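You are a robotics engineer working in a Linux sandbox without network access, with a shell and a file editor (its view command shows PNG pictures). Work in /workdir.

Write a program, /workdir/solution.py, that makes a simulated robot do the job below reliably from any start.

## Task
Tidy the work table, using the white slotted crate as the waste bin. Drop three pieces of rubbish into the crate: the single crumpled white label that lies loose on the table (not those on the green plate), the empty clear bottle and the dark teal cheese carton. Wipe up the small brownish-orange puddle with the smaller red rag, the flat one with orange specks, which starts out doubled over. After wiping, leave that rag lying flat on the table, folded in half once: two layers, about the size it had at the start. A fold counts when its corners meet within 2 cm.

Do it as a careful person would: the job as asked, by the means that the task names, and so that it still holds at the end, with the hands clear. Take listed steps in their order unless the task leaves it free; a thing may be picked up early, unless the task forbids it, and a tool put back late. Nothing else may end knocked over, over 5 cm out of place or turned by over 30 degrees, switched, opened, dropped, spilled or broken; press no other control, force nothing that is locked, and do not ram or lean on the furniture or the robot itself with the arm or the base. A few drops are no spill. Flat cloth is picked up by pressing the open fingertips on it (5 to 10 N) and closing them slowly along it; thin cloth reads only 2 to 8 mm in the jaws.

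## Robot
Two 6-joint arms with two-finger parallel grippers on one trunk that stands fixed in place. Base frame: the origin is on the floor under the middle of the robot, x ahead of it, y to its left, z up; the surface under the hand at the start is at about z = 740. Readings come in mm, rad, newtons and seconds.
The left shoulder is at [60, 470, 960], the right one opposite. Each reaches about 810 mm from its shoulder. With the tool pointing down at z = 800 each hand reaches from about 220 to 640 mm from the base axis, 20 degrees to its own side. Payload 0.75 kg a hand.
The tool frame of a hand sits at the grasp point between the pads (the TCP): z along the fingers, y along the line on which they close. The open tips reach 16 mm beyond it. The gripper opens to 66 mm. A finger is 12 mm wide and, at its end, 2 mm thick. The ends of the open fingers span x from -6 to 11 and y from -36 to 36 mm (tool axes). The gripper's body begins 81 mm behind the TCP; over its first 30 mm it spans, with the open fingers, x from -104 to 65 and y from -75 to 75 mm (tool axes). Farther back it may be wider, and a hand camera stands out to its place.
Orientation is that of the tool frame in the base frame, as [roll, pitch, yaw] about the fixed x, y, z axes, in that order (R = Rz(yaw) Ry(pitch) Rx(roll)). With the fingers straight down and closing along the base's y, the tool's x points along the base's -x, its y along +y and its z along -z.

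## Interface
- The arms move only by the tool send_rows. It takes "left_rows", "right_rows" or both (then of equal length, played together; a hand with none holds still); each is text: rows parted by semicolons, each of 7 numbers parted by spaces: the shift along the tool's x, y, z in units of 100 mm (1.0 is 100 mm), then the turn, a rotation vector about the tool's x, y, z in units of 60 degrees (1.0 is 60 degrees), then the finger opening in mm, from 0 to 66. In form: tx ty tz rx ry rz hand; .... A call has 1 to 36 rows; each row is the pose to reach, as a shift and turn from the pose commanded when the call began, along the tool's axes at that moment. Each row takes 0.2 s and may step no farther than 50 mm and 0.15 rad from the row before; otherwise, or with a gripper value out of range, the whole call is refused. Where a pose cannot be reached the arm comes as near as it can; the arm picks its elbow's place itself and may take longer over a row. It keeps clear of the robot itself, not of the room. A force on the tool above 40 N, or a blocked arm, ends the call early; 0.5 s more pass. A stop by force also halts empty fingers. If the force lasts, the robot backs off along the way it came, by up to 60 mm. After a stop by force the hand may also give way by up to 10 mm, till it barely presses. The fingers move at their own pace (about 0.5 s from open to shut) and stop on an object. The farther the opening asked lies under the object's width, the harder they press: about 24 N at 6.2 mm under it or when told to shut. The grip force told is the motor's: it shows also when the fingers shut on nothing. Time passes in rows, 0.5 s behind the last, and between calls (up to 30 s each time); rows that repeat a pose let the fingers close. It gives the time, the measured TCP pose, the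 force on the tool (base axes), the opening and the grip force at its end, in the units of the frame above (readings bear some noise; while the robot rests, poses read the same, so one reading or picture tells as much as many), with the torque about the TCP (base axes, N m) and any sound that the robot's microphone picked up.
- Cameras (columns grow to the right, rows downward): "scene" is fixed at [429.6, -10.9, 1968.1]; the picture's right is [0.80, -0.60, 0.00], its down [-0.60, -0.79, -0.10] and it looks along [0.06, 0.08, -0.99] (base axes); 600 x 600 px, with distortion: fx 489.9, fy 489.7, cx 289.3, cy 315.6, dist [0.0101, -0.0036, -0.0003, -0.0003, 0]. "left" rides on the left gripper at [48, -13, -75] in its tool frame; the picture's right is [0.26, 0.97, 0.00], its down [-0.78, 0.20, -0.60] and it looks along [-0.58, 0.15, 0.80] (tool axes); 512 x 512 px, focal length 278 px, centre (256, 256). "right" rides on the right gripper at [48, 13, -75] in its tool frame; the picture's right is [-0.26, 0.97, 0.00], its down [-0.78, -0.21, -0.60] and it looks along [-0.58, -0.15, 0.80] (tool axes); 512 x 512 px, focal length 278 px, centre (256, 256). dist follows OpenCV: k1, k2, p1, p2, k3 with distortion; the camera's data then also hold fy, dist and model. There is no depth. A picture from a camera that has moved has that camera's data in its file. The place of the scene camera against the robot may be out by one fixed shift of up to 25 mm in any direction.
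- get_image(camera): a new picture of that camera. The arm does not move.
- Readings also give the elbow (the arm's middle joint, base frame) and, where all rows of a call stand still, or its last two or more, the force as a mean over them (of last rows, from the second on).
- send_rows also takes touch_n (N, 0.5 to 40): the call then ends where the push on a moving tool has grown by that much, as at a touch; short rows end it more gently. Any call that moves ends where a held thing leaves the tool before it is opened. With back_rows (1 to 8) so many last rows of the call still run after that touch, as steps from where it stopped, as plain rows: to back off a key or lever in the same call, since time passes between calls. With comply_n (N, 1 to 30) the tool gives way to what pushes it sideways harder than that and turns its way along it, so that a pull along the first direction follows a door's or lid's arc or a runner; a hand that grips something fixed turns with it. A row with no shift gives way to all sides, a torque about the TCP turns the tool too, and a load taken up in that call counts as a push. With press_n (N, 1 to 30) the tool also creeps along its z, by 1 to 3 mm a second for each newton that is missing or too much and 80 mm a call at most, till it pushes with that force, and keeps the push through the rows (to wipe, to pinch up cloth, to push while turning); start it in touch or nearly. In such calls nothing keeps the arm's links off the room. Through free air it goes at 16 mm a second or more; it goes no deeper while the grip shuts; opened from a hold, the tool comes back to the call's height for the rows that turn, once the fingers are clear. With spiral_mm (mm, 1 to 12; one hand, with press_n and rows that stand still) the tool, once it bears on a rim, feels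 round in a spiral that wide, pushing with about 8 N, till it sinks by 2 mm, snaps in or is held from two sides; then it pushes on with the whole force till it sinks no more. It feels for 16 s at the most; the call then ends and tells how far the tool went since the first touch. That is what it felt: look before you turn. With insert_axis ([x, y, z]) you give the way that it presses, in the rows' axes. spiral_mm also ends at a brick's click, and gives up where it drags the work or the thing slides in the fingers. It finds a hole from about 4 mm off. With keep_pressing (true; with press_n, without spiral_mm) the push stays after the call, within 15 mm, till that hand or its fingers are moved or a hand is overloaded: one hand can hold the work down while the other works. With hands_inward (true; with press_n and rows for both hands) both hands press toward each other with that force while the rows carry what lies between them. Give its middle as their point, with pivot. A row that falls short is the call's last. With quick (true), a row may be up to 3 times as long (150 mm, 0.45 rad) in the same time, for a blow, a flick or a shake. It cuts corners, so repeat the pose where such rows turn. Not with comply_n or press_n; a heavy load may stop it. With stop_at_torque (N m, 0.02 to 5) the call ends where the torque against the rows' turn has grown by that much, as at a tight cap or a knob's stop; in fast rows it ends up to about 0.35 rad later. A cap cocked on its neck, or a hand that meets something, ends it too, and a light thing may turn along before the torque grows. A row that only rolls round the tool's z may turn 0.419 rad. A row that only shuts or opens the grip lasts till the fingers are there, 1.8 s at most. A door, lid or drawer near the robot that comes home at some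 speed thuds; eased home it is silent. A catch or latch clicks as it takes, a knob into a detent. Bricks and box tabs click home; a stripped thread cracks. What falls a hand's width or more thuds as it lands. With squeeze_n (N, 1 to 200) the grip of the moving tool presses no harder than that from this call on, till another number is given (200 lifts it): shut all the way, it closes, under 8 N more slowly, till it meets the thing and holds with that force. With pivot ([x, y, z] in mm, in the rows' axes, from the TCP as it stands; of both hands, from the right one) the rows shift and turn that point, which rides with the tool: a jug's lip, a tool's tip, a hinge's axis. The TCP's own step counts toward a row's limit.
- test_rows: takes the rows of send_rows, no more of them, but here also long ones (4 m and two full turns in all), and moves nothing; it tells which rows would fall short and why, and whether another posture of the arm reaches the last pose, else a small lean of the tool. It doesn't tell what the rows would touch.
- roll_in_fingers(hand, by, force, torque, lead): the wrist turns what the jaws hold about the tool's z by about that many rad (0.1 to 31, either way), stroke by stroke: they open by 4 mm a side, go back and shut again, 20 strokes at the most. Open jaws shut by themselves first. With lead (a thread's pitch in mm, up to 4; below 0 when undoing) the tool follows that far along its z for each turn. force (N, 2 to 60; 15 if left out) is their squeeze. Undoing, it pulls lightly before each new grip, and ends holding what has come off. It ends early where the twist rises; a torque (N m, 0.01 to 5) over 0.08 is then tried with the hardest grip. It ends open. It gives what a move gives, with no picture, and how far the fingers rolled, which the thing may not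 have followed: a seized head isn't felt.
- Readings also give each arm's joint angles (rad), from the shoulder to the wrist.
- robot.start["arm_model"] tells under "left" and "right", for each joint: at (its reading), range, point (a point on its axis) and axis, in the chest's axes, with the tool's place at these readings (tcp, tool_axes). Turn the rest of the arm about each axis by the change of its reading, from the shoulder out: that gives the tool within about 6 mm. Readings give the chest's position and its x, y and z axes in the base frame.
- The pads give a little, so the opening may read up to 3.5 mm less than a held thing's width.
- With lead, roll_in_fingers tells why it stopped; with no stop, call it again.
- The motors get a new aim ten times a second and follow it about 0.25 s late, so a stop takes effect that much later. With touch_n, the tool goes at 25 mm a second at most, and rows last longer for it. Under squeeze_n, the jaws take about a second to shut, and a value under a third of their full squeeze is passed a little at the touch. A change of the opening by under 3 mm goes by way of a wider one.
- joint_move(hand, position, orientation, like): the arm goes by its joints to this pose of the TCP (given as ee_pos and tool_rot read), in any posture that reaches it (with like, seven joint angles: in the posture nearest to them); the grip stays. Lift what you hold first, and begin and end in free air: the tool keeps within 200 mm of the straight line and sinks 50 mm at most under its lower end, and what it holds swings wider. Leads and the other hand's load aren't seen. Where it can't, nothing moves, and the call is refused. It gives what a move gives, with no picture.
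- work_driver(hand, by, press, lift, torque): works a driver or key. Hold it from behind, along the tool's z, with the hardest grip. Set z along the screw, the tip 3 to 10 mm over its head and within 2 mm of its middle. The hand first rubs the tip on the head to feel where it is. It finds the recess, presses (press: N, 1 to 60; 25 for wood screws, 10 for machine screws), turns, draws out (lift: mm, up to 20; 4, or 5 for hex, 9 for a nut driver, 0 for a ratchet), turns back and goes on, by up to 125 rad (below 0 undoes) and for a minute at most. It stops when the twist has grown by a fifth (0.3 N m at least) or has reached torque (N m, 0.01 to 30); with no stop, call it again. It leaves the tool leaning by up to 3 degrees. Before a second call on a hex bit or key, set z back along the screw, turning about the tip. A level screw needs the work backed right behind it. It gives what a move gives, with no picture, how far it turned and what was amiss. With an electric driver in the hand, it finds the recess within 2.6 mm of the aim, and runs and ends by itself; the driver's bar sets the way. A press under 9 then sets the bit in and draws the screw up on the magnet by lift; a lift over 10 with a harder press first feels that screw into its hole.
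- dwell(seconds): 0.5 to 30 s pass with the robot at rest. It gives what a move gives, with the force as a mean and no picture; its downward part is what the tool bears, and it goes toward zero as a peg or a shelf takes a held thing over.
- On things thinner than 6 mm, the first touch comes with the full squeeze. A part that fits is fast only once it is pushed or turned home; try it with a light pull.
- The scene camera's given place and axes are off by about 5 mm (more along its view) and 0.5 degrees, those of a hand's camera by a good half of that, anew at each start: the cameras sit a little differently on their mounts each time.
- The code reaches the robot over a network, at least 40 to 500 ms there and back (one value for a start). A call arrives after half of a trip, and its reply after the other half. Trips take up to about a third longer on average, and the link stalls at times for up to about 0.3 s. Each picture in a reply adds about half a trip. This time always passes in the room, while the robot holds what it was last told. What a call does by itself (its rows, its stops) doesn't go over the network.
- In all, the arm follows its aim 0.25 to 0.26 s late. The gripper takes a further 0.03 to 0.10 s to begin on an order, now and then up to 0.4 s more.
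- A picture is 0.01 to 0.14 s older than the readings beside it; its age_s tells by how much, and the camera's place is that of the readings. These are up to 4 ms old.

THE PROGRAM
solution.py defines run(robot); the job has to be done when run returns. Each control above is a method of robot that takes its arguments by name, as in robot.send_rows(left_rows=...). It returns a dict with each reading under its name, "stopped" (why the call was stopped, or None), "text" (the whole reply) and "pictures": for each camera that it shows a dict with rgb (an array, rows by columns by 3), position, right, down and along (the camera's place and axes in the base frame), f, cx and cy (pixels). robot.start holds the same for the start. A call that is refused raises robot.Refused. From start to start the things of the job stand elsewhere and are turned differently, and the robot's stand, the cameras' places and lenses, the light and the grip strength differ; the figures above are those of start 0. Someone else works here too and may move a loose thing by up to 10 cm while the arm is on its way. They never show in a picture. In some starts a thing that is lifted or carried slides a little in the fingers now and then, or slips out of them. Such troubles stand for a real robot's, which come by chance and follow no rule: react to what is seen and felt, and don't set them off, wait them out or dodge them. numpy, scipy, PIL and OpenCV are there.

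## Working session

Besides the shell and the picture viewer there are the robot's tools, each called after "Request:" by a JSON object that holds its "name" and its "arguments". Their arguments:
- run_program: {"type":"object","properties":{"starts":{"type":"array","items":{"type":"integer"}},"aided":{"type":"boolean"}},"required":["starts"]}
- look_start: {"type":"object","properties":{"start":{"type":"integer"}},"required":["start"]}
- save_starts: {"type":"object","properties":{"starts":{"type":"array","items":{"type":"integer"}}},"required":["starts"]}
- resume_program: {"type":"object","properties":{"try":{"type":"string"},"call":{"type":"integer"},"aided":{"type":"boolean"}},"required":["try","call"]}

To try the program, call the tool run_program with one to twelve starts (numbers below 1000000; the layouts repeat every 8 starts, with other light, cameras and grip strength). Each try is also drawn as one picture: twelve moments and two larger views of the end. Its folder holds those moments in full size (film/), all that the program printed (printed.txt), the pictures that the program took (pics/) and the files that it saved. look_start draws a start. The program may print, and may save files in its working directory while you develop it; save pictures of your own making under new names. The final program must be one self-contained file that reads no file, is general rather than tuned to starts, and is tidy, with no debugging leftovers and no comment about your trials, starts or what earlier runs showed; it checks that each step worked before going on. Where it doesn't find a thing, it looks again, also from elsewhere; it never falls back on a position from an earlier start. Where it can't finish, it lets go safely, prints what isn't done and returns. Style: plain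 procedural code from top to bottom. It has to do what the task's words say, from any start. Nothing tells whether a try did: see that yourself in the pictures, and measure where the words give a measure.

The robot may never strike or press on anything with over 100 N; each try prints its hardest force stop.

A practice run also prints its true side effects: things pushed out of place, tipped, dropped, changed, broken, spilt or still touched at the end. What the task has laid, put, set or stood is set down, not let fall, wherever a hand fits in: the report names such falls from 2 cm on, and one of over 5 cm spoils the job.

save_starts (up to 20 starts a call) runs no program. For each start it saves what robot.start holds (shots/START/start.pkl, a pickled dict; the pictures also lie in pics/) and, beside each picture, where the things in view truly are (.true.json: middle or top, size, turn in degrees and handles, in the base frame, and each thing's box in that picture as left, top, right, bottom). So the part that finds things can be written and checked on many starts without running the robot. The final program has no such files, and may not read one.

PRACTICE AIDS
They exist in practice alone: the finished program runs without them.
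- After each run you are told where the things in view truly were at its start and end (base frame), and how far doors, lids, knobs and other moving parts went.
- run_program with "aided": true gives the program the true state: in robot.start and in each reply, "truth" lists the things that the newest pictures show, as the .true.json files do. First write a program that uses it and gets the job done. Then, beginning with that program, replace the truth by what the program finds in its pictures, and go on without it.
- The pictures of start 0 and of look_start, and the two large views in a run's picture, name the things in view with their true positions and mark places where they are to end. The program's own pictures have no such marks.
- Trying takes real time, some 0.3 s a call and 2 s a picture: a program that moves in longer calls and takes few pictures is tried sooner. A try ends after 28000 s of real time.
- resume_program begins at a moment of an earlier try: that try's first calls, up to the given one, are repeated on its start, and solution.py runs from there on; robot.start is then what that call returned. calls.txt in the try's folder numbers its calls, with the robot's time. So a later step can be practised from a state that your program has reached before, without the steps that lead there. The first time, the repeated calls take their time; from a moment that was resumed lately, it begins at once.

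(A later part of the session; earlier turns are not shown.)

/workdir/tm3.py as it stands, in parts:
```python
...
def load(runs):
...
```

```bash
cd /workdir && cat p_rag.py dbg.py ll.py lg.py sm.sh mkres.py; sed -n 360,370p p_job.py | head -0; grep -n "def crate_has_gained" -A 12 p_job.py
```

```text
# ---------------------------------------------------------------- wiping and folding

def cloth_shade(colours):
    return redness(colours).clip(0.25, 1) - 0.25


def with_maps(rag):
    """The rag with maps of its silhouette and of its specks, in cells of 1 mm."""
    grid = plot(rag['middle'], 170, 1.0)
    colours = np.nan_to_num(from_above(rag['view'], grid, rag['z']))
    cloth = cv2.fillPoly(np.zeros(grid.shape[:2], np.uint8), [np.int32(np.round(rag['outline'] - grid[0, 0]))], 1)
    cloth = grown(grown(cloth, 9), -9)
    share = colours[..., 1] / (colours[..., 0] + 0.05)
    specks = grown(cloth, -3) * (share - np.median(share[cloth]) - 0.04).clip(0, 0.15)
    return dict(rag, corner=grid[0, 0], silhouette=blur(cloth, 2), specks=np.sqrt(blur(specks, 2)))


def sample(rag, feature, grid):
    return cv2.remap(rag[feature], np.float32(grid - rag['corner']), None, cv2.INTER_LINEAR)


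def in_rag(rag, points):
    """Places as distances along the fold and from it."""
    return (points - rag['origin']) @ np.array([rag['along'], rag['across']]).T


def fold_marks(rag):
    """The near and far corners of both layers, and a handle for each on the upper layer's edge."""
    middle = rag['origin'] + rag['long'] / 2 * rag['along'] + 65 * rag['across']
    edge = flap_edge(rag['view'], plot(middle, (rag['long'] / 2 + 8, 45), 0.5, rag['angle']))
    outline, traced = in_rag(rag, rag['outline']), in_rag(rag, edge)
    share = traced[:, 0] / rag['long']
    near, far = traced[abs(share - 0.13) < 0.06], traced[share > 0.8]
    handles = [edge[abs(share - wanted) < 0.03] for wanted in HANDLES]
    if min(map(len, [near, far, *handles])) < 2:
        raise Trouble('the upper layer of the rag does not show')
    under = [outline[np.argmax(outline @ [-1, 0.8])] + [1, -1], outline[np.argmax(outline @ [1, 0.8])] + [2, 0]]
    over = [near[np.argmax(near @ [-0.42, 1])] - [4, 7], far[np.argmax(far @ [1, 1])] - [0, 3]]     # less the shadow
    under, over = (rag['origin'] + corners @ np.array([rag['along'], rag['across']]) for corners in (under, over))
    slopes = [np.clip(wrap(bearing(part[-1] - part[0]) - rag['angle']), -20, 20) for part in handles]
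    return {'under': under, 'over': over, 'handles': [part.mean(axis=0) for part in handles],
            'headings': rag['angle'] + np.array(slopes), 'edge': traced}


def follow(rag, marks, latest, feature, band, spot, radius, guess, turns, reach=36):
    """Where a piece of the rag round `spot` is in a later view, and how far it has turned.

    The piece is cut to a band of distances beyond the upper layer's edge.
    """
    image = sample(latest, feature, plot(guess, radius + reach, 1.0, rag['angle']))
    unlikely = 0.15 / radius * np.linalg.norm(plot(np.zeros(2), reach + 0.5, 1.0) + 0.5, axis=-1)
    best = (-1, guess, 0)
    for turn in turns:
        piece = plot(spot, radius, 1.0, rag['angle'] - turn)
        along, across = np.moveaxis(in_rag(rag, piece), -1, 0)
        over_edge = across - np.interp(along, *marks['edge'].T)
        mask = (over_edge > band[0]) & (over_edge < band[1]) & (across > 8)
        mask = np.float32(mask & (np.linalg.norm(piece - spot, axis=-1) < radius))
        fit = cv2.matchTemplate(image, sample(rag, feature, piece), cv2.TM_CCOEFF_NORMED, mask=mask)
        _, score, _, (column, row) = cv2.minMaxLoc(np.nan_to_num(fit, posinf=0, neginf=0).clip(-1, 1) - unlikely)
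        if score > best[0]:
            best = (score, guess + (column - reach) * rag['along'] - (row - reach) * rag['across'], turn)
    return best[1:]


def carried(points, old, new, turn):
    return new + (np.array(points) - old) @ turning([0, 0, turn])[:2, :2].T


def marks_now(rag, marks, latest):
    """The marks, followed into a later view: the lower layer by its outline, the upper one by its specks.

    Each layer is matched as a whole first, and then piece by piece, since it bends.
    """
    track = functools.partial(follow, with_maps(rag), marks, with_maps(latest))
    middle, flap = marks['under'].mean(axis=0), marks['over'].mean(axis=0)
    moved, turned = latest['centre'] - rag['centre'], wrap(latest['angle'] - rag['angle'], 180)
    at, turn = track('silhouette', (-12, 99), middle, 125, middle + moved, turned + np.arange(-15, 16, 1.5))
    pieces = zip(((-40, 99), (26, 99)), marks['under'], (50, 105), carried(marks['under'], middle, at, turn))
    under = [track('silhouette', *piece, turn + np.arange(-12, 13, 2), 20)[0] for piece in pieces]
    at, turn = track('specks', (-99, 1), flap, 110, flap + moved + 8 * rag['across'], turned + np.arange(-24, 13, 2))
    spots = [*marks['over'], *marks['handles']]
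    places, turns = zip(*(track('specks', (-99, 1), spot, 64, guess, turn + np.arange(-12, 13, 1.5), 16)
                          for spot, guess in zip(spots, carried(spots, flap, at, turn))))
    return {'under': np.array(under), 'over': np.array(places[:2]), 'handles': places[2:],
            'headings': marks['headings'] + turns[2:]}


def land(hand, view, spot, pose, opening, force, within):
    """Press the fingertips on the rag, checking from close by that they are at the spot."""
    go_above(hand, pose, 65, opening)
    come_down(hand, pose, 24, 4)
    shift = drift(view, look(hand), spot, TABLE + 3, cloth_shade)
    creep = 2.5 * heading(outward(hand, spot))      # the soft arm slips outwards as it comes to bear
    for _ in range(3):
        if shift is None or length(shift) > 32:
            break
        come_down(hand, shifted(pose, shift - creep), 18)
        press(hand, force)
        now = drift(view, look(hand), spot, TABLE + 3, cloth_shade)
        if now is None:
            break
        miss = pose[:2, 3] + now - place(hand)[:2]
        if length(miss @ pose[:2, :2] * [0.5, 1]) < within:
            return True
        shift = shift + miss
        rise(hand, 25, step=10)
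    go_clear(hand)
    return False


def still_wet(hand, puddle):
    """What is left of the puddle; None if the table is clean there."""
    view = watch(hand, puddle['middle'], TABLE, 290)
    grid = plot(puddle['middle'], puddle['long'] / 2 + 30, 0.75)
    colours = blur(from_above(view, grid), 1)
    table = np.isfinite(colours[..., 0]) & ~grown(redness(colours) > 0.25, 8)
    wet = grown(grown(table & (tan(colours) > np.percentile(tan(colours)[table], 30) + 0.07), -2), 2)
    return dict(puddle, middle=grid[wet].mean(axis=0)) if wet.sum() * 0.75 ** 2 > 40 else None


def wipe_puddle():
    """Press on the rag and draw it flat, broadside on, right over the puddle."""
    hand = 'right'
    rag = seek(hand, find_rag)
    if rag is None:
        raise Trouble('the small rag was not found')
    calibrate(hand, rag, find_rag, cloth_shade, 20, slope=0.015)        # it is thicker at the fold
    puddle = seek(hand, find_puddle)
    if puddle is None:
        raise Trouble('the puddle was not found')
    for _ in range(5):
        rag = KNOWN['rag'] = seek(hand, find_rag, rag)
        if rag is None:
            raise Trouble('the small rag was not found')
        centre = rag['centre']
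        broadside = bearing(puddle['middle'] - centre) - wrap(bearing(puddle['middle'] - centre) - rag['angle'] + 90, 180)
        way = heading(broadside + np.clip(wrap(bearing(puddle['middle'] - centre) - broadside) * 0.75, -30, 30))
        offsets = rag['outline'] - centre
        lane = offsets[abs(offsets @ heading(bearing(way) + 90)) < 20] @ way
        spot = centre + min(36, lane.max() - 20) * way
        stroke = way * ((puddle['middle'] - centre) @ way - lane.min() + puddle['long'] / 2)
        yaw = outward(hand, spot) + wrap(rag['angle'] + 90 - outward(hand, spot), 180)
        pose, opening = best_grip(hand, 'rag', np.r_[spot, TABLE], TIP, [(yaw, 24, 0)])
        if not land(hand, rag['view'], spot, pose, opening, 4, 6):
            continue
        goal = place(hand)[:2] + stroke
        for _ in range(3):
            if nudge(hand, goal - place(hand)[:2], step=10, press_n=4):
                break
            press(hand, 4)
        go_clear(hand)
        rag = KNOWN['rag'] = dict(rag, middle=rag['middle'] + stroke)
        puddle = still_wet(hand, puddle)
        if puddle is None:
            return
    raise Trouble('some of the puddle is left')


def pull_upper_layer(hand, view, handle, angle, pull, roll):
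    """Pinch the free edge of the upper layer and draw it along just over the lower one.

    One finger presses on the layer and pushes its edge against the other, which `roll` lifts a little.
    Returns how many layers the pinch held, or None if the fingers could not be set on the edge.
    """
    outwards = heading(angle - 90)
    yaw = outward(hand, handle) + wrap(angle - outward(hand, handle), 180)
    poses = (tips_on(handle, TABLE, yaw, roll * outwards + lean * heading(yaw)) for lean in range(0, 40, 4))
    pose = next((pose for pose in poses if can_reach(hand, pose, 10)), None)
    if pose is None or not land(hand, view, handle, pose, 20, 3, 2.2):
        return None
    shut(hand, press_n=3)
    layers = 0 if not holds(hand) or STATE['reply'][hand + '_grip_force'] < 4 else 1 if width(hand) < 1.65 else 2
    goal = place(hand) + np.r_[pull, 6]
    rise(hand, 2, step=5)
    for _ in range(9 if layers == 1 else 0):
        miss = goal - place(hand)
        if length(miss[:2]) < 2 or not holds(hand):
            break
        nudge(hand, 0.6 * miss[:2], 0.5 * miss[2], step=4)
    nudge(hand, grip=20, rows=5)
    go_clear(hand)
    return layers


def fold_rag():
    """Bring the corners of the upper layer onto those of the lower one."""
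    hand, roll, fresh = 'right', 4, sorted(2 * list(range(len(HANDLES))))
    rag = latest = seek(hand, find_rag, KNOWN.get('rag'))
    if rag is None:
        raise Trouble('the small rag was not found')
    marks = now = fold_marks(rag)
    for attempt in range(12):
        near, far = now['under'] - now['over']
        if length(near) < 18 and length(far) < 16:
            return
        if not fresh:
            break
        which = fresh[0] if length(near) > 17 else max(fresh, key=HANDLES.__getitem__)
        gap = near + (far - near) * (HANDLES[which] - 0.13) / 0.83
        pull = 0.52 * (gap @ rag['along']) * rag['along'] + 0.85 * (gap @ rag['across']) * rag['across']
        layers = pull_upper_layer(hand, latest['view'], now['handles'][which], now['headings'][which], pull, roll)
        latest = seek(hand, find_rag, latest)
        if latest is None:
            raise Trouble('the small rag was not found again')
        now = marks_now(rag, marks, latest)
        fresh.remove(which)
        if layers and which in fresh:       # pinched again at its crease, the cloth comes up with both layers
            fresh.remove(which)
        roll = np.clip(roll + {0: -1.2, 2: 1.5}.get(layers, 0), 1.5, 6)
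    raise Trouble(f'the corners of the rag are {length(near):.0f} and {length(far):.0f} mm apart')


# ---------------------------------------------------------------- the job

def let_go(hand):
    """Put down what the hand holds, and take the hand out of the way."""
    if holds(hand) and STATE[hand]['grip'] < 1:
        for _ in range(4):
            height = place(hand)[2]
            press(hand, 4)
            if place(hand)[2] > height - 10:
                break
        nudge(hand, grip=OPEN, rows=10)
    go_clear(hand)
    swing(hand, rest_pose(hand), OPEN)


def attempt(what, hand, step, *arguments):
    """Do one step. If it fails, note why and let go safely."""
    try:
        step(*arguments)
        KNOWN['not done'].pop(what, None)
    except (Trouble, STATE['robot'].Refused, ValueError, cv2.error) as trouble:
        KNOWN['not done'][what] = trouble
        let_go(hand)
    return what not in KNOWN['not done']


def run(robot):
    begin(robot)
    rubbish = [('label', find_label, take_label), ('bottle', find_bottle, take_bottle),
               ('carton', find_carton, take_carton)]
    try:
        attempt('looking over the table', 'left', survey)
        for _ in range(2):      # a piece that was hemmed in may be free once the others are gone
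            rubbish = [piece for piece in rubbish if not attempt(f'binning the {piece[0]}', 'left', bin_rubbish, *piece)]
        attempt('parking the left arm', 'left', park, 'left')
        attempt('wiping up the puddle', 'right', wipe_puddle)
        attempt('folding the rag', 'right', fold_rag)
        attempt('parking the right arm', 'right', park, 'right')
    except robot.Refused as refusal:
        KNOWN['not done']['all later steps, since an arm cannot be moved clear'] = refusal
    for what, why in KNOWN['not done'].items():
        print(f'Not done: {what}: {why}')


import pickle, time as _t
np.set_printoptions(suppress=True,precision=1,linewidth=200)
LOG=[]; TR={}; NOTE=[]
class Spy:
    def __init__(s,r): s.r=r; s.start=r.start; s.Refused=r.Refused; s.note(r.start,'start',{})
    def note(s,r,n,k):
        TR.update({t['name']:t for t in r.get('truth',[])})
        LOG.append(dict(r,call=n,args=k,arms={h:{q:np.copy(STATE[h][q]) for q in('aim','twist','mount','lag')} for h in('left','right') if h in STATE and 'aim' in STATE[h]}))
        if r.get('stopped') or 'out of reach' in r.get('text',''): NOTE.append('  ! %d %s'%(len(LOG)-1,str(r.get('stopped') or 'out of reach')[:90]))
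    def __getattr__(s,n):
        def f(**k):
            r=getattr(s.r,n)(**k); s.note(r,n,k); return r
        return f
def _brief(x):
    if isinstance(x,dict) and 'over' in x: return 'seen %s'%np.linalg.norm(x['over']-x['under'],axis=1).round()
    if isinstance(x,dict): return '{%s}'%' '.join('%s=%s'%(k,np.round(x[k],1)) for k in('middle','long','short','angle','z') if k in x)
    if isinstance(x,np.ndarray): return ('P%s z%s'%(x[:3,3].round(),(x[:3,2]*100).round()) if x.shape==(4,4) else str(x.round(1)) if x.size<5 else 'arr')
    if isinstance(x,tuple): return ' '.join(map(_brief,x))
    return getattr(x,'__name__',str(x))[:20]
def _true(n):
    t=TR.get(n); return '' if t is None else str(np.array(t['centre']).astype(int))
def _gaps():
    t=TR.get('small rag')
    if not t: return ''
    C=np.array(t['own_corners']); u=heading(bearing(C[3]-C[0])+11); F=np.array([u,[u[1],-u[0]]]).T
    return 'TRUE %s = %s top %d open %s'%(((C[[1,2]]-C[[0,3]])[:,:2]@F).ravel().round(),np.linalg.norm(C[[1,2]]-C[[0,3]],axis=1).round(),t['top_z'],t['lies_open'])
def _trace(name,extra=lambda a:''):
    f=globals()[name]
    def g(*a,**k):
        r=f(*a,**k); NOTE.append('%d t%.0f %s(%s) -> %s %s'%(len(LOG)-1,STATE['reply']['t'],name,' '.join(_brief(x) for x in a[:2] if not isinstance(x,(dict,np.ndarray))),_brief(r),extra(a))); return r
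    g.__name__=name; globals()[name]=g
_N={'find_label':'crumpled label','find_bottle':'empty bottle','find_carton':'cheese carton','find_rag':'small rag','label':'crumpled label','bottle':'empty bottle','carton':'cheese carton'}
_trace('seek',lambda a:_true(_N.get(a[1].__name__)))
_trace('calibrate',lambda a:'%s %s'%(Rotation.from_matrix(STATE[a[0]]['twist']).as_rotvec(degrees=True),STATE[a[0]]['mount']))
_trace('locate_crate',lambda a:_brief(KNOWN['crate'])+_true('slotted crate'))
for _n in('best_grip','label_shift','drift','pose_in_crate','crate_has_moved','crate_has_gained','level','land','still_wet'): _trace(_n)
for _n in('take_label','take_bottle','take_carton','lower','shut'): _trace(_n,lambda a:'at %s w %s g %s'%(place(a[0]),width(a[0]),STATE['reply'][a[0]+'_grip_force']))
_trace('put_in_crate',lambda a:_true(_N[a[1]]))
for _n in('fold_marks','marks_now','pull_upper_layer'): _trace(_n,lambda a:_gaps())
_run=run
def run(robot):
    try: _run(Spy(robot))
    finally:
        pickle.dump(LOG,open('log.pkl','wb')); open('note.txt','w').write('\n'.join(NOTE)+'\n'); print(_gaps(),'calls',len(LOG),'cpu',int(_t.process_time()))
# usage: ll.py run a b [thing] -> left-hand log lines with the truth of a thing
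import pickle,sys,numpy as np
np.set_printoptions(suppress=True,precision=1,linewidth=200)
L=pickle.load(open(sys.argv[1]+'/log.pkl','rb')); h='left'; name=sys.argv[4] if len(sys.argv)>4 else 'crumpled label'
for i in range(int(sys.argv[2]),min(len(L),int(sys.argv[3])+1)):
    r=L[i]; t=[t for t in r.get('truth',[]) if t['name']==name]
    T='%s top %d %s'%(np.array(t[0]['centre']).astype(int),t[0]['top_z'],t[0].get('lies_open','')) if t else '-'
    if r['call']=='get_image': continue
    a={k[:5]:v for k,v in r['args'].items() if 'rows' not in k and k!='insert_axis'}; n=r['args'].get(h+'_rows','').count(';')+1
    print(i,'n%d'%n,*a.values(),np.array(r[h+'_ee_pos']),'F',np.array(r[h+'_contact_force']).astype(int),'w',r[h+'_grip_width'],'g',int(r[h+'_grip_force']),T,(r['stopped'] or '')[11:45])
# usage: lg.py run a b [hand] -> compact log lines
import pickle,sys,numpy as np
np.set_printoptions(suppress=True,precision=1,linewidth=200)
L=pickle.load(open(sys.argv[1]+'/log.pkl','rb')); h=sys.argv[4] if len(sys.argv)>4 else 'right'
for i in range(int(sys.argv[2]),min(len(L),int(sys.argv[3])+1)):
    r=L[i]
    if h+'_ee_pos' not in r or r['call']=='get_image': print(i,r['call']); continue
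    a={k:v for k,v in r['args'].items() if 'rows' not in k and k!='insert_axis'}; n=r['args'].get(h+'_rows','').count(';')+1
    print(i,'t%.1f n%d'%(r['t'],n),a or '',np.array(r[h+'_ee_pos']),np.degrees(r[h+'_tool_rot']),'F',np.array(r[h+'_contact_force']).round(),'w',r[h+'_grip_width'],'g',r[h+'_grip_force'],r['stopped'] or '')
# ./sm.sh 033 -> summary of label pinches, stops and rag pinches
for r in runs/$1*; do echo "== $r  stops $(grep -c '!' $r/note.txt) takes $(grep -c 'take_' $r/note.txt) lands-failed $(grep -c 'pull_upper_layer(right) -> None' $r/note.txt)"; grep -h "shut(left\|gained\|shut(right\|pull_upper\|marks_now" $r/note.txt | sed 's/shut([a-z]*) -> None at .*\] w/w/; s/pull_upper_layer(right) ->/L/; s/TRUE \[[^]]*\] =//; s/open.*//; s/marks_now() ->//; s/crate_has_gained() ->//; s/^[0-9]* t[0-9]*//' | awk '/seen/{sub(/\] .*/,"]"); print; next}{printf "%s|",$0}'; done | cut -c1-170
# usage: mkres.py body.py run:k [run:k ...] -> solution.py that restores the program's state after call k (picked by the resumed time)
import pickle,sys,os,numpy as np
from scipy.spatial.transform import Rotation as R
S={}
for a in sys.argv[2:]:
    run,k=a.split(':'); k=int(k); L=pickle.load(open('runs/'+run+'/log.pkl','rb')); arms={}
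    for h in('left','right'):
        arms[h]={q:np.array(v).tolist() for q,v in L[k+1]['arms'][h].items()}
        arms[h]['shoulder']=np.add(L[0]['chest position'],L[0]['arm_model'][h]['point'][1]).tolist()
        p=L[0]['pictures'][h]; C=np.eye(4); C[:3,:3]=np.transpose([p['right'],p['down'],p['along']]); C[:3,3]=p['position']; P=np.eye(4); P[:3,:3]=R.from_euler('xyz',L[0][h+'_tool_rot']).as_matrix(); P[:3,3]=L[0][h+'_ee_pos']; arms[h]['in_camera']=(np.linalg.inv(C)@P).tolist()
        g=[float(r['args'][h+'_rows'].split()[-1]) for r in L[:k+1] if h+'_rows' in r['args']]; arms[h]['grip']=g[-1] if g else 66
    S[L[k]['t']]=(a,arms)
head='''

SAVED=%r
def restore(robot):
    tag,arms=SAVED[min(SAVED,key=lambda t:abs(t-robot.start['t']))]
    STATE.update(robot=robot,reply=robot.start,white={}); KNOWN['binned']=[]
    for h,a in arms.items(): STATE[h]=dict({q:np.array(v) for q,v in a.items()},grip=a['grip'],brightest=0)
    return tag
'''%S
open('/tmp/head.py','w').write(head); os.system('./mk.sh dbg.py /tmp/head.py '+sys.argv[1])
99:def crate_has_gained():
100-    """Whether something new darkens the crate's floor since it was last looked at."""
101-    crate = KNOWN['crate']
102-    before, crate['view'] = crate['view'], watch_crate(crate['middle']) or crate['view']
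103-    grid = plot(crate['middle'], np.divide(CRATE_INSIDE, 2) - 8, 1.0, crate['angle'])
104-    shades = np.log([from_above(view, grid, CRATE_FLOOR).mean(axis=-1) + 0.05 for view in (before, crate['view'])])
105-    shades[:, np.isnan(shades).any(axis=0)] = np.nan
106-    old, new = (np.nan_to_num(blur(shade, 2) - blur(shade, 25)) for shade in shades)
107-    return np.sum(new < cv2.erode(old, disc(4)) - 0.08) > 150
108-
109-
110-def crate_has_moved():
111-    """Whether the scene camera shows the crate elsewhere than before; if so, follow it."""
```

```bash
cd /workdir && cut -c1-190 runs/033_start48/note.txt | head -90
```

```text
5 t12 seek(left find_carton) -> {middle=[317.1  92.9] long=124.2 short=57.1 angle=90.7 z=775.0} [320 100 757]
9 t16 level(left [{'camera': 'left', ) -> True 
9 t16 calibrate(left) -> None [ 0.8 -0.9  0. ] [-5.2  1.   4.7]
13 t27 locate_crate() -> None {middle=[799. 334.] angle=84.0}[785 331 812]
15 t31 seek(left find_carton) -> {middle=[324.7  94.2] long=125.7 short=55.9 angle=90.8 z=775.0} [320 100 757]
21 t42 seek(left find_bottle) -> {middle=[437.4 246. ] long=30.6 short=29.9 angle=101.3 z=897.0} [432 248 817]
27 t53 seek(left find_label) -> {middle=[366.  194.3] long=49.9 short=41.1 angle=175.0 z=743.0} [360 200 742]
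27 t53 best_grip(left label) -> P[363. 191. 755.] z[ 21.  18. -96.] 65.76164869264709 
31 t61 label_shift() -> [-6.5 -1.5] 
37 t74 shut(left) -> None at [360.5 184.3 756.5] w 0.0 g 20.8
37 t74 take_label(left) -> arr at [360.5 184.3 756.5] w 0.0 g 20.8
41 t79 pose_in_crate(left) -> P[723. 314. 926.] z[ 53. -12. -84.] 
43 t87 crate_has_moved() -> False 
53 t112 put_in_crate(left label) -> False [-1898 -1811     5]
55 t114 crate_has_gained() -> True 
79 t156 seek(left find_label) -> None [-1898 -1811     5]
81 t160 seek(left find_bottle) -> {middle=[437.5 246.2] long=30.0 short=29.2 angle=90.0 z=897.0} [432 248 817]
81 t160 best_grip(left bottle) -> P[437. 246. 885.] z[   0.    0. -100.] 66.0 
90 t173 lower(left) -> True at [435.9 245.8 885. ] w 66.0 g 0.1
91 t176 take_bottle(left) -> arr at [435.7 245.6 884. ] w 29.8 g 25.9
94 t182 pose_in_crate(left) -> P[747. 392. 903.] z[ 58.  -7. -81.] 
96 t187 crate_has_moved() -> False 
101 t201 put_in_crate(left bottle) -> True [739 364 769]
103 t203 crate_has_gained() -> True 
105 t206 seek(left find_carton) -> {middle=[324.7  93.9] long=125.7 short=56.1 angle=90.9 z=775.0} [320 100 757]
105 t206 best_grip(left carton) -> P[325.  94. 765.] z[   0.    0. -100.] 66.0 
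109 t214 drift() -> [-3.5 -2. ] 
  ! 112 stopped in row 5 (left hand): the force on the tool passed its limit at 41 N (the readings
112 t220 lower(left) -> False at [324.2  86.8 791.9] w 66.0 g 0.7
112 t220 take_carton(left) -> None at [324.2  86.8 791.9] w 66.0 g 0.7
117 t228 seek(left find_carton) -> {middle=[326.3  90.5] long=126.0 short=56.0 angle=90.9 z=775.0} [322  97 757]
117 t228 best_grip(left carton) -> P[326.  91. 765.] z[   0.    0. -100.] 66.0 
121 t235 drift() -> [-3.5 -1.5] 
  ! 124 stopped in row 5 (left hand): the force on the tool passed its limit at 44 N (the readings
124 t241 lower(left) -> False at [325.9  83.5 792.1] w 65.6 g 0.0
124 t241 take_carton(left) -> None at [325.9  83.5 792.1] w 65.6 g 0.0
129 t248 seek(left find_carton) -> {middle=[327.3  90.1] long=124.5 short=55.8 angle=90.5 z=775.0} [322  96 757]
129 t248 best_grip(left carton) -> P[327.  90. 765.] z[   0.    0. -100.] 66.0 
133 t256 drift() -> [-3.  -1.5] 
  ! 136 stopped in row 5 (left hand): the force on the tool passed its limit at 44 N (the readings
136 t262 lower(left) -> False at [327.5  83.  792. ] w 65.8 g 0.1
136 t262 take_carton(left) -> None at [327.5  83.  792. ] w 65.8 g 0.1
141 t269 seek(left find_carton) -> {middle=[328.2  89.9] long=121.5 short=56.2 angle=90.0 z=775.0} [323  94 757]
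141 t269 best_grip(left carton) -> P[328.  90. 765.] z[   0.    0. -100.] 66.0 
145 t277 drift() -> [-3.5 -2. ] 
  ! 148 stopped in row 5 (left hand): the force on the tool passed its limit at 45 N (the readings
148 t282 lower(left) -> False at [327.7  82.8 791.8] w 65.6 g 0.1
148 t282 take_carton(left) -> None at [327.7  82.8 791.8] w 65.6 g 0.1
153 t290 seek(left find_carton) -> {middle=[329.3  88.7] long=120.0 short=56.1 angle=90.4 z=775.0} [324  92 757]
153 t290 best_grip(left carton) -> P[329.  89. 765.] z[   0.    0. -100.] 66.0 
157 t298 drift() -> [-3. -2.] 
  ! 160 stopped in row 5 (left hand): the force on the tool passed its limit at 40 N (the readings
160 t303 lower(left) -> False at [328.8  81.7 792. ] w 65.8 g 0.5
160 t303 take_carton(left) -> None at [328.8  81.7 792. ] w 65.8 g 0.5
165 t311 seek(left find_carton) -> {middle=[330.9  85.5] long=120.0 short=54.8 angle=90.0 z=775.0} [326  89 757]
165 t311 best_grip(left carton) -> P[331.  85. 765.] z[   0.    0. -100.] 66.0 
169 t318 drift() -> [-3.5 -1.5] 
  ! 172 stopped in row 5 (left hand): the force on the tool passed its limit at 44 N (the readings
172 t324 lower(left) -> False at [331.1  77.9 791.9] w 65.8 g 0.2
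172 t324 take_carton(left) -> None at [331.1  77.9 791.9] w 65.8 g 0.2
181 t340 seek(left find_carton) -> {middle=[332.3  83.9] long=120.0 short=56.1 angle=89.3 z=775.0} [327  87 757]
181 t340 best_grip(left carton) -> P[332.  84. 765.] z[   0.    0. -100.] 66.0 
185 t348 drift() -> [-3.5 -2. ] 
  ! 188 stopped in row 5 (left hand): the force on the tool passed its limit at 42 N (the readings
188 t353 lower(left) -> False at [331.5  76.8 792.1] w 65.6 g 0.1
188 t353 take_carton(left) -> None at [331.5  76.8 792.1] w 65.6 g 0.1
193 t361 seek(left find_carton) -> {middle=[333.2  81.4] long=120.0 short=56.2 angle=90.0 z=775.0} [329  84 757]
193 t361 best_grip(left carton) -> P[333.  81. 765.] z[   0.    0. -100.] 66.0 
197 t369 drift() -> [-3.5 -1.5] 
  ! 200 stopped in row 5 (left hand): the force on the tool passed its limit at 47 N (the readings
200 t374 lower(left) -> False at [333.2  74.3 792. ] w 65.8 g 0.0
200 t374 take_carton(left) -> None at [333.2  74.3 792. ] w 65.8 g 0.0
205 t382 seek(left find_carton) -> {middle=[334.1  78.9] long=120.0 short=56.2 angle=90.0 z=775.0} [330  83 757]
205 t382 best_grip(left carton) -> P[334.  79. 765.] z[   0.    0. -100.] 66.0 
209 t389 drift() -> [-3.5 -1. ] 
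  ! 212 stopped in row 5 (left hand): the force on the tool passed its limit at 45 N (the readings
212 t395 lower(left) -> False at [333.8  72.1 792.1] w 65.6 g 0.0
212 t395 take_carton(left) -> None at [333.8  72.1 792.1] w 65.6 g 0.0
217 t403 seek(left find_carton) -> {middle=[335.9  76.9] long=119.5 short=55.9 angle=89.3 z=775.0} [331  80 757]
217 t403 best_grip(left carton) -> P[336.  77. 765.] z[   0.    0. -100.] 66.0 
221 t410 drift() -> [-3.5 -1. ] 
224 t416 lower(left) -> True at [332.9  72.4 766.8] w 65.8 g 0.1
225 t418 take_carton(left) -> arr at [332.8  72.4 766.5] w 57.5 g 26.1
228 t423 pose_in_crate(left) -> P[745. 216. 913.] z[ 73. -27. -63.] 
230 t430 crate_has_moved() -> False 
235 t442 put_in_crate(left carton) -> True [784 197 762]
237 t444 crate_has_gained() -> True 
242 t454 seek(right find_rag) -> {middle=[368.2 -26.1] long=213.4 short=97.3 angle=347.2 z=743.0} [380 -21 742]
246 t458 level(right [{'camera': 'right',) -> True 
246 t458 calibrate(right) -> None [-1.2 -1.  -0. ] [-2.8  0.4  3.2]
```

```bash
cd /workdir && python3 ll.py runs/033_start48 28 56; python3 ll.py runs/033_start48 105 125 "cheese carton"; ls runs/033_start48 runs/033_start48/pics | head -40
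```

```text
28 n13 [363.5 191.  946.1] F [ 10 -12   1] w 66.0 g 0 [360 200 742] top 744 1.0 
29 n4 [360.7 205.3 858.4] F [ 1 -2  5] w 66.0 g 0 [360 200 742] top 744 1.0 
30 n4 [362.  195.  812.8] F [-8  9  3] w 66.0 g 0 [360 200 742] top 744 1.0 
32 n1 [360.8 197.  826.9] F [-1  1 -9] w 66.0 g 0 [360 200 742] top 744 1.0 
33 n1 [353.6 204.6 813.9] F [ 7 -9 -3] w 66.0 g 0 [360 200 742] top 744 1.0 
34 n4 [357.5 189.7 779.9] F [-7  7  5] w 66.0 g 0 [360 200 742] top 744 1.0 
35 n8 6 [358.1 188.8 757. ] F [-6  8  9] w 65.6 g 0 [360 200 742] top 744 1.0 
36 n8 6 [358.5 188.4 756.9] F [-6  7 11] w 64.6 g 0 [361 199 742] top 744 1.0 
37 n11 [360.5 184.3 756.5] F [-3  3  6] w 0.0 g 20 [-1771 -1776  2103] top 2122 0.59 
38 n1 [360.7 184.3 756.5] F [-11  11  10] w 0.0 g 20 [ -846 -1967   126] top 148 0.3 
39 n5 [357.6 190.  786.7] F [-1  2 -9] w 0.0 g 20 [-1898 -1811     5] top 9 1.0 
40 n8 [361.3 186.1 966.3] F [ 2  0 -8] w 0.0 g 20 [-1898 -1811     5] top 9 1.0 
42 n18 [723.  313.1 969.7] F [ 0 -1  4] w 0.0 g 20 [-1898 -1811     5] top 9 1.0 
44 n2 [722.9 312.9 955.4] F [-19   4  -2] w 0.0 g 20 [-1898 -1811     5] top 9 1.0 
45 n8 3 [722.1 313.2 916.7] F [21 -4  3] w 0.0 g 20 [-1898 -1811     5] top 9 1.0 
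46 n8 3 [722.4 313.1 896.8] F [17 -4  4] w 0.0 g 20 [-1898 -1811     5] top 9 1.0 
47 n8 3 [723.  312.9 880.9] F [ 6 -1  4] w 0.0 g 20 [-1898 -1811     5] top 9 1.0 
48 n8 3 [723.8 312.7 861.2] F [ 5 -1  5] w 0.0 g 20 [-1898 -1811     5] top 9 1.0 
49 n8 3 [725.4 312.7 854.2] F [-3  0  9] w 0.0 g 20 [-1898 -1811     5] top 9 1.0 
50 n9 [725.3 313.  854.6] F [0 0 1] w 29.8 g 0 [-1898 -1811     5] top 9 1.0 
51 n3 [725.5 312.9 854.7] F [ 2 -1  1] w 47.8 g 0 [-1898 -1811     5] top 9 1.0 
52 n13 [722.7 314.4 939.4] F [-6  1 -7] w 47.8 g 0 [-1898 -1811     5] top 9 1.0 
53 n2 [722.6 313.4 942.9] F [-9  2 -6] w 47.8 g 0 [-1898 -1811     5] top 9 1.0 
54 n4 [ 632.7  363.3 1034.8] F [28 -6  6] w 66.0 g 0 [-1898 -1811     5] top 9 1.0 
56 n9 [374.9 189.3 955.7] F [ 13 -10   1] w 66.0 g 0 [-1898 -1811     5] top 9 1.0 
runs/033_start48:
calls.txt
film
film.png
log.pkl
note.txt
pics
printed.txt
solution.py

runs/033_start48/pics:
000_left.json
000_left.png
000_right.json
000_right.png
000_scene.json
000_scene.png
004_scene.json
004_scene.png
006_left.json
006_left.png
009_left.json
009_left.png
011_left.json
011_left.png
014_scene.json
014_scene.png
017_left.json
017_left.png
019_left.json
019_left.png
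022_scene.json
022_scene.png
024_left.json
024_left.png
027_left.json
027_left.png
029_scene.json
029_scene.png
031_left.jsonTraceback (most recent call last):
  File "/workdir/ll.py", line 7, in <module>
    T='%s top %d %s'%(np.array(t[0]['centre']).astype(int),t[0]['top_z'],t[0].get('lies_open','')) if t else '-'
                                                           ~~~~^^^^^^^^^
KeyError: 'top_z'
```

```bash
cd /workdir && cat off.py; for r in runs/03[03]_*; do echo $r $(grep -h "calibrate(left\|locate_crate" $r/note.txt | sed 's/^[0-9]* t[0-9]*//; s/-> None//') $(grep -m1 "pose_in_crate" $r/note.txt| sed 's/.*->//'); done
```

```text
# offline harness: exec the program parts, replay logged pictures
import pickle,glob,sys,json,numpy as np,cv2
src=''.join(open(f).read() for f in ['p_motion.py','p_vision.py']+[f for f in ['p_things.py','p_job.py','p_rag.py'] if glob.glob(f)])
exec(src)
np.set_printoptions(suppress=True,precision=1,linewidth=200)
class Fake:
    def __init__(s,start): s.start=start; s.now=start
    def get_image(s,camera): return s.now
def views(run,cam=None):
    "yield (index, view, truth) of a logged run; the reading is the last before the picture"
    L=pickle.load(open(run+'/log.pkl','rb')); f=Fake(L[0]); begin(f); T={}
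    for i,r in enumerate(L):
        T.update({t['name']:t for t in r.get('truth',[])})
        if 'left_ee_pos' in r: STATE['reply']=r
        for c in r.get('pictures',{}):
            if cam in (None,c): f.now=r; yield i,look(c),dict(T)
def shot(s):
    d=pickle.load(open(f'shots/{s}/start.pkl','rb')); begin(Fake(d))
    T={t['name']:t for c in ('scene','left','right') for t in json.load(open(f'shots/{s}/pics/000_{c}.true.json'))['things']}
    return {c:look(c) for c in ('scene','left','right')},T
def img(c,g=215): 
    c=np.nan_to_num(c); c=np.dstack([c]*3) if c.ndim==2 else c
    return np.ascontiguousarray(np.clip(c*g,0,255).astype(np.uint8)[...,::-1])
def sheet(ims,cols,f='v/a.png',scale=1):
    h=max(i.shape[0] for i in ims); w=max(i.shape[1] for i in ims)
    ims=[cv2.copyMakeBorder(i,0,h-i.shape[0]+2,0,w-i.shape[1]+2,0) for i in ims]
    while len(ims)%cols: ims.append(np.zeros_like(ims[0]))
    o=np.vstack([np.hstack(ims[i:i+cols]) for i in range(0,len(ims),cols)])
    cv2.imwrite(f,cv2.resize(o,None,fx=scale,fy=scale,interpolation=cv2.INTER_AREA) if scale!=1 else o)
def tag(im,t): cv2.putText(im,str(t),(3,14),0,.5,(0,0,0),3); cv2.putText(im,str(t),(3,14),0,.5,(0,255,255),1); return im
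def cell(grid,p): 
    a=np.array([grid[0,1]-grid[0,0],grid[1,0]-grid[0,0]]).T
    return (np.linalg.solve(a,(np.asarray(p,float).reshape(-1,2)-grid[0,0]).T).T).round().astype(np.int32)
def replay(run,cam=None):
    "like views, with the calibration that the program had at the time"
    L=pickle.load(open(run+'/log.pkl','rb')); f=Fake(L[0]); begin(f); T={}
    for i,r in enumerate(L):
        T.update({t['name']:t for t in r.get('truth',[])})
        if 'left_ee_pos' in r: STATE['reply']=r
        for h,a in r.get('arms',{}).items(): STATE[h].update({k:np.copy(x) for k,x in a.items()})
        if i:
            for c in r.get('pictures',{}):
                f.now=r; v=look(c); v['whole']=np.float32(r['pictures'][c]['rgb'])/STATE['white'][c]
                if cam in (None,c): yield i,v,dict(T)
def cached():
    shot(0)
    for tg,v,T,arm in pickle.load(open('cache.pkl','rb')):
        if arm: STATE[v['camera']].update(arm)
        yield tg,dict(v,colours=np.float32(v['colours'])),T
runs/030_start33 calibrate(left) [ 0.6 -1. 0. ] [-5.1 5.2 3.3] locate_crate() {middle=[793.5 291.5] angle=0.0}[785 295 812] P[750. 301. 766.] z[ 65. -16. -74.]
runs/030_start34 calibrate(left) [-7.8 0.4 -0. ] [-6.3 -0.1 5.2] locate_crate() {middle=[739.8 255.2] angle=0.0}[751 270 812] P[616. 297. 915.] z[ 5. -2. -100.]
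runs/030_start36 calibrate(left) [ 1.1 -1.8 0. ] [-8.3 1. 3.1] locate_crate() {middle=[724. 371.5] angle=0.0}[716 372 812] P[632. 365. 762.] z[ 0. 0. -100.]
runs/030_start37 calibrate(left) [-2.9 2.3 -0. ] [-3.8 -2.3 3.9] locate_crate() {middle=[699. 365.] angle=30.0}[708 359 812] P[657. 351. 763.] z[ 5. -1. -100.]
runs/030_start38 calibrate(left) [-0.1 -2.8 0. ] [-6.4 -3.9 2.2] locate_crate() {middle=[768. 368.5] angle=30.0}[762 375 812] P[763. 321. 766.] z[ 73. -15. -67.]
runs/030_start39 calibrate(left) [ 1.9 -4.6 0. ] [-3.5 -2.4 0.7] locate_crate() {middle=[785.5 321.5] angle=118.5}[760 337 812] P[759. 385. 766.] z[ 66. -8. -74.]
runs/030_start40 calibrate(left) [ 1.4 -0.2 0. ] [-2.5 -1.7 0.9] locate_crate() {middle=[793.7 335.6] angle=82.5}[785 331 812] P[757. 377. 766.] z[ 58. -8. -81.]
runs/030_start43 calibrate(left) [ 1.5 -0.1 0. ] [-2.5 -0.6 -4.5] locate_crate() {middle=[765. 328.5] angle=171.0}[751 328 812] P[688. 380. 764.] z[ 21. -3. -98.]
runs/033_start33 calibrate(left) [ 0.6 -1. 0. ] [-5.1 5.2 3.3] locate_crate() {middle=[794. 292.] angle=0.0}[785 295 812] P[735. 318. 766.] z[ 65. -15. -74.]
runs/033_start34 calibrate(left) [-8. 0.7 -0. ] [-6.3 -0.1 5.2] locate_crate() {middle=[737. 255.] angle=0.0}[751 270 812] P[710. 248. 766.] z[ 60. -20. -78.]
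runs/033_start36 calibrate(left) [ 1. -1.7 0. ] [-8.3 1. 3.1] locate_crate() {middle=[723.5 371. ] angle=0.0}[716 372 812] P[632. 364. 763.] z[ 5. -1. -100.]
runs/033_start37 calibrate(left) [-2.9 2.2 -0. ] [-3.8 -2.3 3.8] locate_crate() {middle=[700. 366.] angle=30.0}[708 359 812] P[630. 336. 763.] z[ 5. -1. -100.]
runs/033_start43 calibrate(left) [ 1.6 -0.4 0. ] [-2.5 -0.6 -4.5] locate_crate() {middle=[767. 329.5] angle=171.0}[751 328 812] P[687. 365. 765.] z[ 30. -5. -95.]
runs/033_start46 calibrate(left) [-0.5 -2.6 0. ] [-1.7 0.5 1.7] locate_crate() {middle=[767.3 366.3] angle=30.0}[762 375 812] P[741. 325. 766.] z[ 69. -15. -71.]
runs/033_start47 calibrate(left) [ 2.1 -4.2 0. ] [-1.7 -2.4 0.5] locate_crate() {middle=[784. 322.5] angle=118.5}[760 337 812] P[757. 386. 766.] z[ 66. -8. -74.]
runs/033_start48 calibrate(left) [ 0.8 -0.9 0. ] [-5.2 1. 4.7] locate_crate() {middle=[799. 334.] angle=84.0}[785 331 812] P[723. 314. 926.] z[ 53. -12. -84.]
```

```bash
cd /workdir && python3 - <<'E'
import pickle
L=pickle.load(open('runs/033_start48/log.pkl','rb'))
for i in (31,36,37):
  for t in L[i]['truth']:
    if t['name'] in('crumpled label',) or (i==31 and 'carton' in t['name']): print(i,t)
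print(L[37]['text'][:900])
E
cat lt.py x_lab.py
```

```text
31 {'name': 'crumpled label', 'centre': [360.0, 200.0, 742.0], 'corners': [[382.0, 216.0, 740.0], [342.0, 220.0, 740.0], [338.0, 183.0, 742.0], [378.0, 180.0, 742.0]], 'top_z': 744.0, 'own_corners': [[342.0, 220.0, 740.0], [338.0, 183.0, 742.0], [378.0, 180.0, 742.0], [382.0, 216.0, 740.0]], 'lies_open': 1.0}
31 {'name': 'cheese carton', 'centre': [320.0, 100.0, 757.0], 'size': [122.0, 58.0, 35.0], 'yaw': -90.0, 'tilt': 0, 'foot_top_z': [740.0, 775.0]}
36 {'name': 'crumpled label', 'centre': [361.0, 199.0, 742.0], 'corners': [[382.0, 215.0, 740.0], [342.0, 219.0, 740.0], [339.0, 182.0, 742.0], [379.0, 179.0, 742.0]], 'top_z': 744.0, 'own_corners': [[342.0, 219.0, 740.0], [339.0, 182.0, 742.0], [379.0, 179.0, 742.0], [382.0, 215.0, 740.0]], 'lies_open': 1.0}
37 {'name': 'crumpled label', 'centre': [-1771.0, -1776.0, 2103.0], 'corners': [[-1766.0, -1763.0, 2086.0], [-1791.0, -1759.0, 2104.0], [-1786.0, -1784.0, 2118.0], [-1752.0, -1796.0, 2103.0]], 'top_z': 2122.0, 'own_corners': [[-1791.0, -1759.0, 2104.0], [-1786.0, -1784.0, 2118.0], [-1752.0, -1796.0, 2103.0], [-1767.0, -1768.0, 2080.0]], 'lies_open': 0.59}
t: 73.8
left_ee_pos: [360.5, 184.3, 756.5]
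left_tool_rot: [3.124, -0.264, 0.7]
left_contact_force: [-3.1, 3.4, 6.5]
left_mean force: [-3.79, 4.56, 7.08]
left_torque: [-0.33, -0.2, -0.12]
left_grip_width: 0.0
left_grip_force: 20.8
left_joint angles: [0.885, 0.581, 0.0, 1.857, -0.401, 0.73, -1.255]
left_elbow: [196.0, 304.0, 1178.2]
right_ee_pos: [309.3, -540.3, 1015.8]
right_tool_rot: [3.119, -0.009, 2.876]
right_contact_force: [1.3, -0.5, -1.3]
right_mean force: [1.56, -0.41, -0.31]
right_torque: [-0.01, 0.04, -0.05]
right_grip_width: 66.0
right_grip_force: 0.1
right_joint angles: [-0.293, -0.311, 0.0, 2.044, 0.023, 1.419, -0.033]
right_elbow: [25.9, -459.9, 1264.1]
left joints allow a turn about the tool's z of: [1.745, -4.189]
chest position: [0.0, -0.1, 959.9]
chest axes: [[1.0, 0.0, 0.0001], [0.0, 1.0, 0.0], [-0.0001, 0.0, 1.0]]
# usage: lt.py run... -> table of label pinches
import pickle,sys,numpy as np
from scipy.spatial.transform import Rotation as R
np.set_printoptions(suppress=True,precision=0,linewidth=200)
for run in sys.argv[1:]:
    L=pickle.load(open(run+'/log.pkl','rb')); T=None; S=[]
    for r in L:
        for t in r.get('truth',[]):
            if t['name']=='crumpled label': T=t
        S.append(T)
    row=lambda r,k:float(r['args'].get('left_rows','99').split(';')[k].split()[-1])
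    for i,r in enumerate(L):
        if 'press_n' in r['args'] and row(r,-1)==0 and 30<row(r,0)<66 and S[i-1]:
            j=i; st=[]
            while 'press_n' in L[j]['args'] or L[j]['call']=='get_image':
                if L[j].get('stopped'): st.append('%s@%.0f'%(L[j]['stopped'].split(': ')[1][4:9],L[j]['left_grip_width']))
                j+=1
            k=j
            while k<len(L)-6 and (L[k]['call']=='get_image' or row(L[k],-1)<8): k+=1
            p=L[i-1] if L[i-1]['call']!='get_image' else L[i-2]; A=R.from_euler('xyz',p['left_tool_rot']).as_matrix(); tip=np.array(p['left_ee_pos'])+16*A[:,2]
            off=(tip-S[i-1]['centre'])[:2]; y=A[:2,1]/np.linalg.norm(A[:2,1])
            print(run[5:].replace('_start',':').ljust(7),'dir %3d lean %2d roll %2d open %d off %3d %3d'%(np.degrees(np.arctan2(y[1],y[0]))%180,np.degrees(np.arcsin(A[2,0])),np.degrees(np.arcsin(A[2,1])),p['left_grip_width'],off@y,off@[y[1],-y[0]]),
              'dt %2d w %.1f g %2d flat %.2f | carry w %.1f g %2d flat %.2f'%(L[j-1]['t']-p['t'],L[j-1]['left_grip_width'],L[j-1]['left_grip_force'],S[j-1]['lies_open'],L[k-1].get('left_grip_width',-1),L[k-1].get('left_grip_force',-1),S[k-1]['lies_open']),
              'moved',int(np.linalg.norm(np.subtract(S[min(k+3,len(L)-1)]['centre'],S[k-1]['centre']))),*st)


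def lab(): t=TR.get('crumpled label'); return '%s top%d flat%.2f'%(np.int32(t['centre']),t['top_z']-740,t['lies_open'])
def _run(robot):
    tag=restore(robot); h='left'
    def stuck(what):
        rise(h,35,step=12); look(h); print(what,lab()); return TR['crumpled label']['centre'][2]>758
    stuck('lifted')
    press(h,3); STATE[h]['grip']=width(h)
    nudge(h,grip=30,rows=8,hold=1); nudge(h,grip=48,rows=3)
    if not stuck('opened'): return
    x=aim(h)[:2,0]/length(aim(h)[:2,0]); y=aim(h)[:2,1]
    for what,d in(('drag y',y),('drag -y',-y),('drag x',x)):
        press(h,4); nudge(h,30*d,step=6,press_n=4)
        if not stuck(what): return
    press(h,4); shut(h); print(width(h)); nudge(h,grip=48,rows=10)
    if not stuck('shut, opened'): return
```

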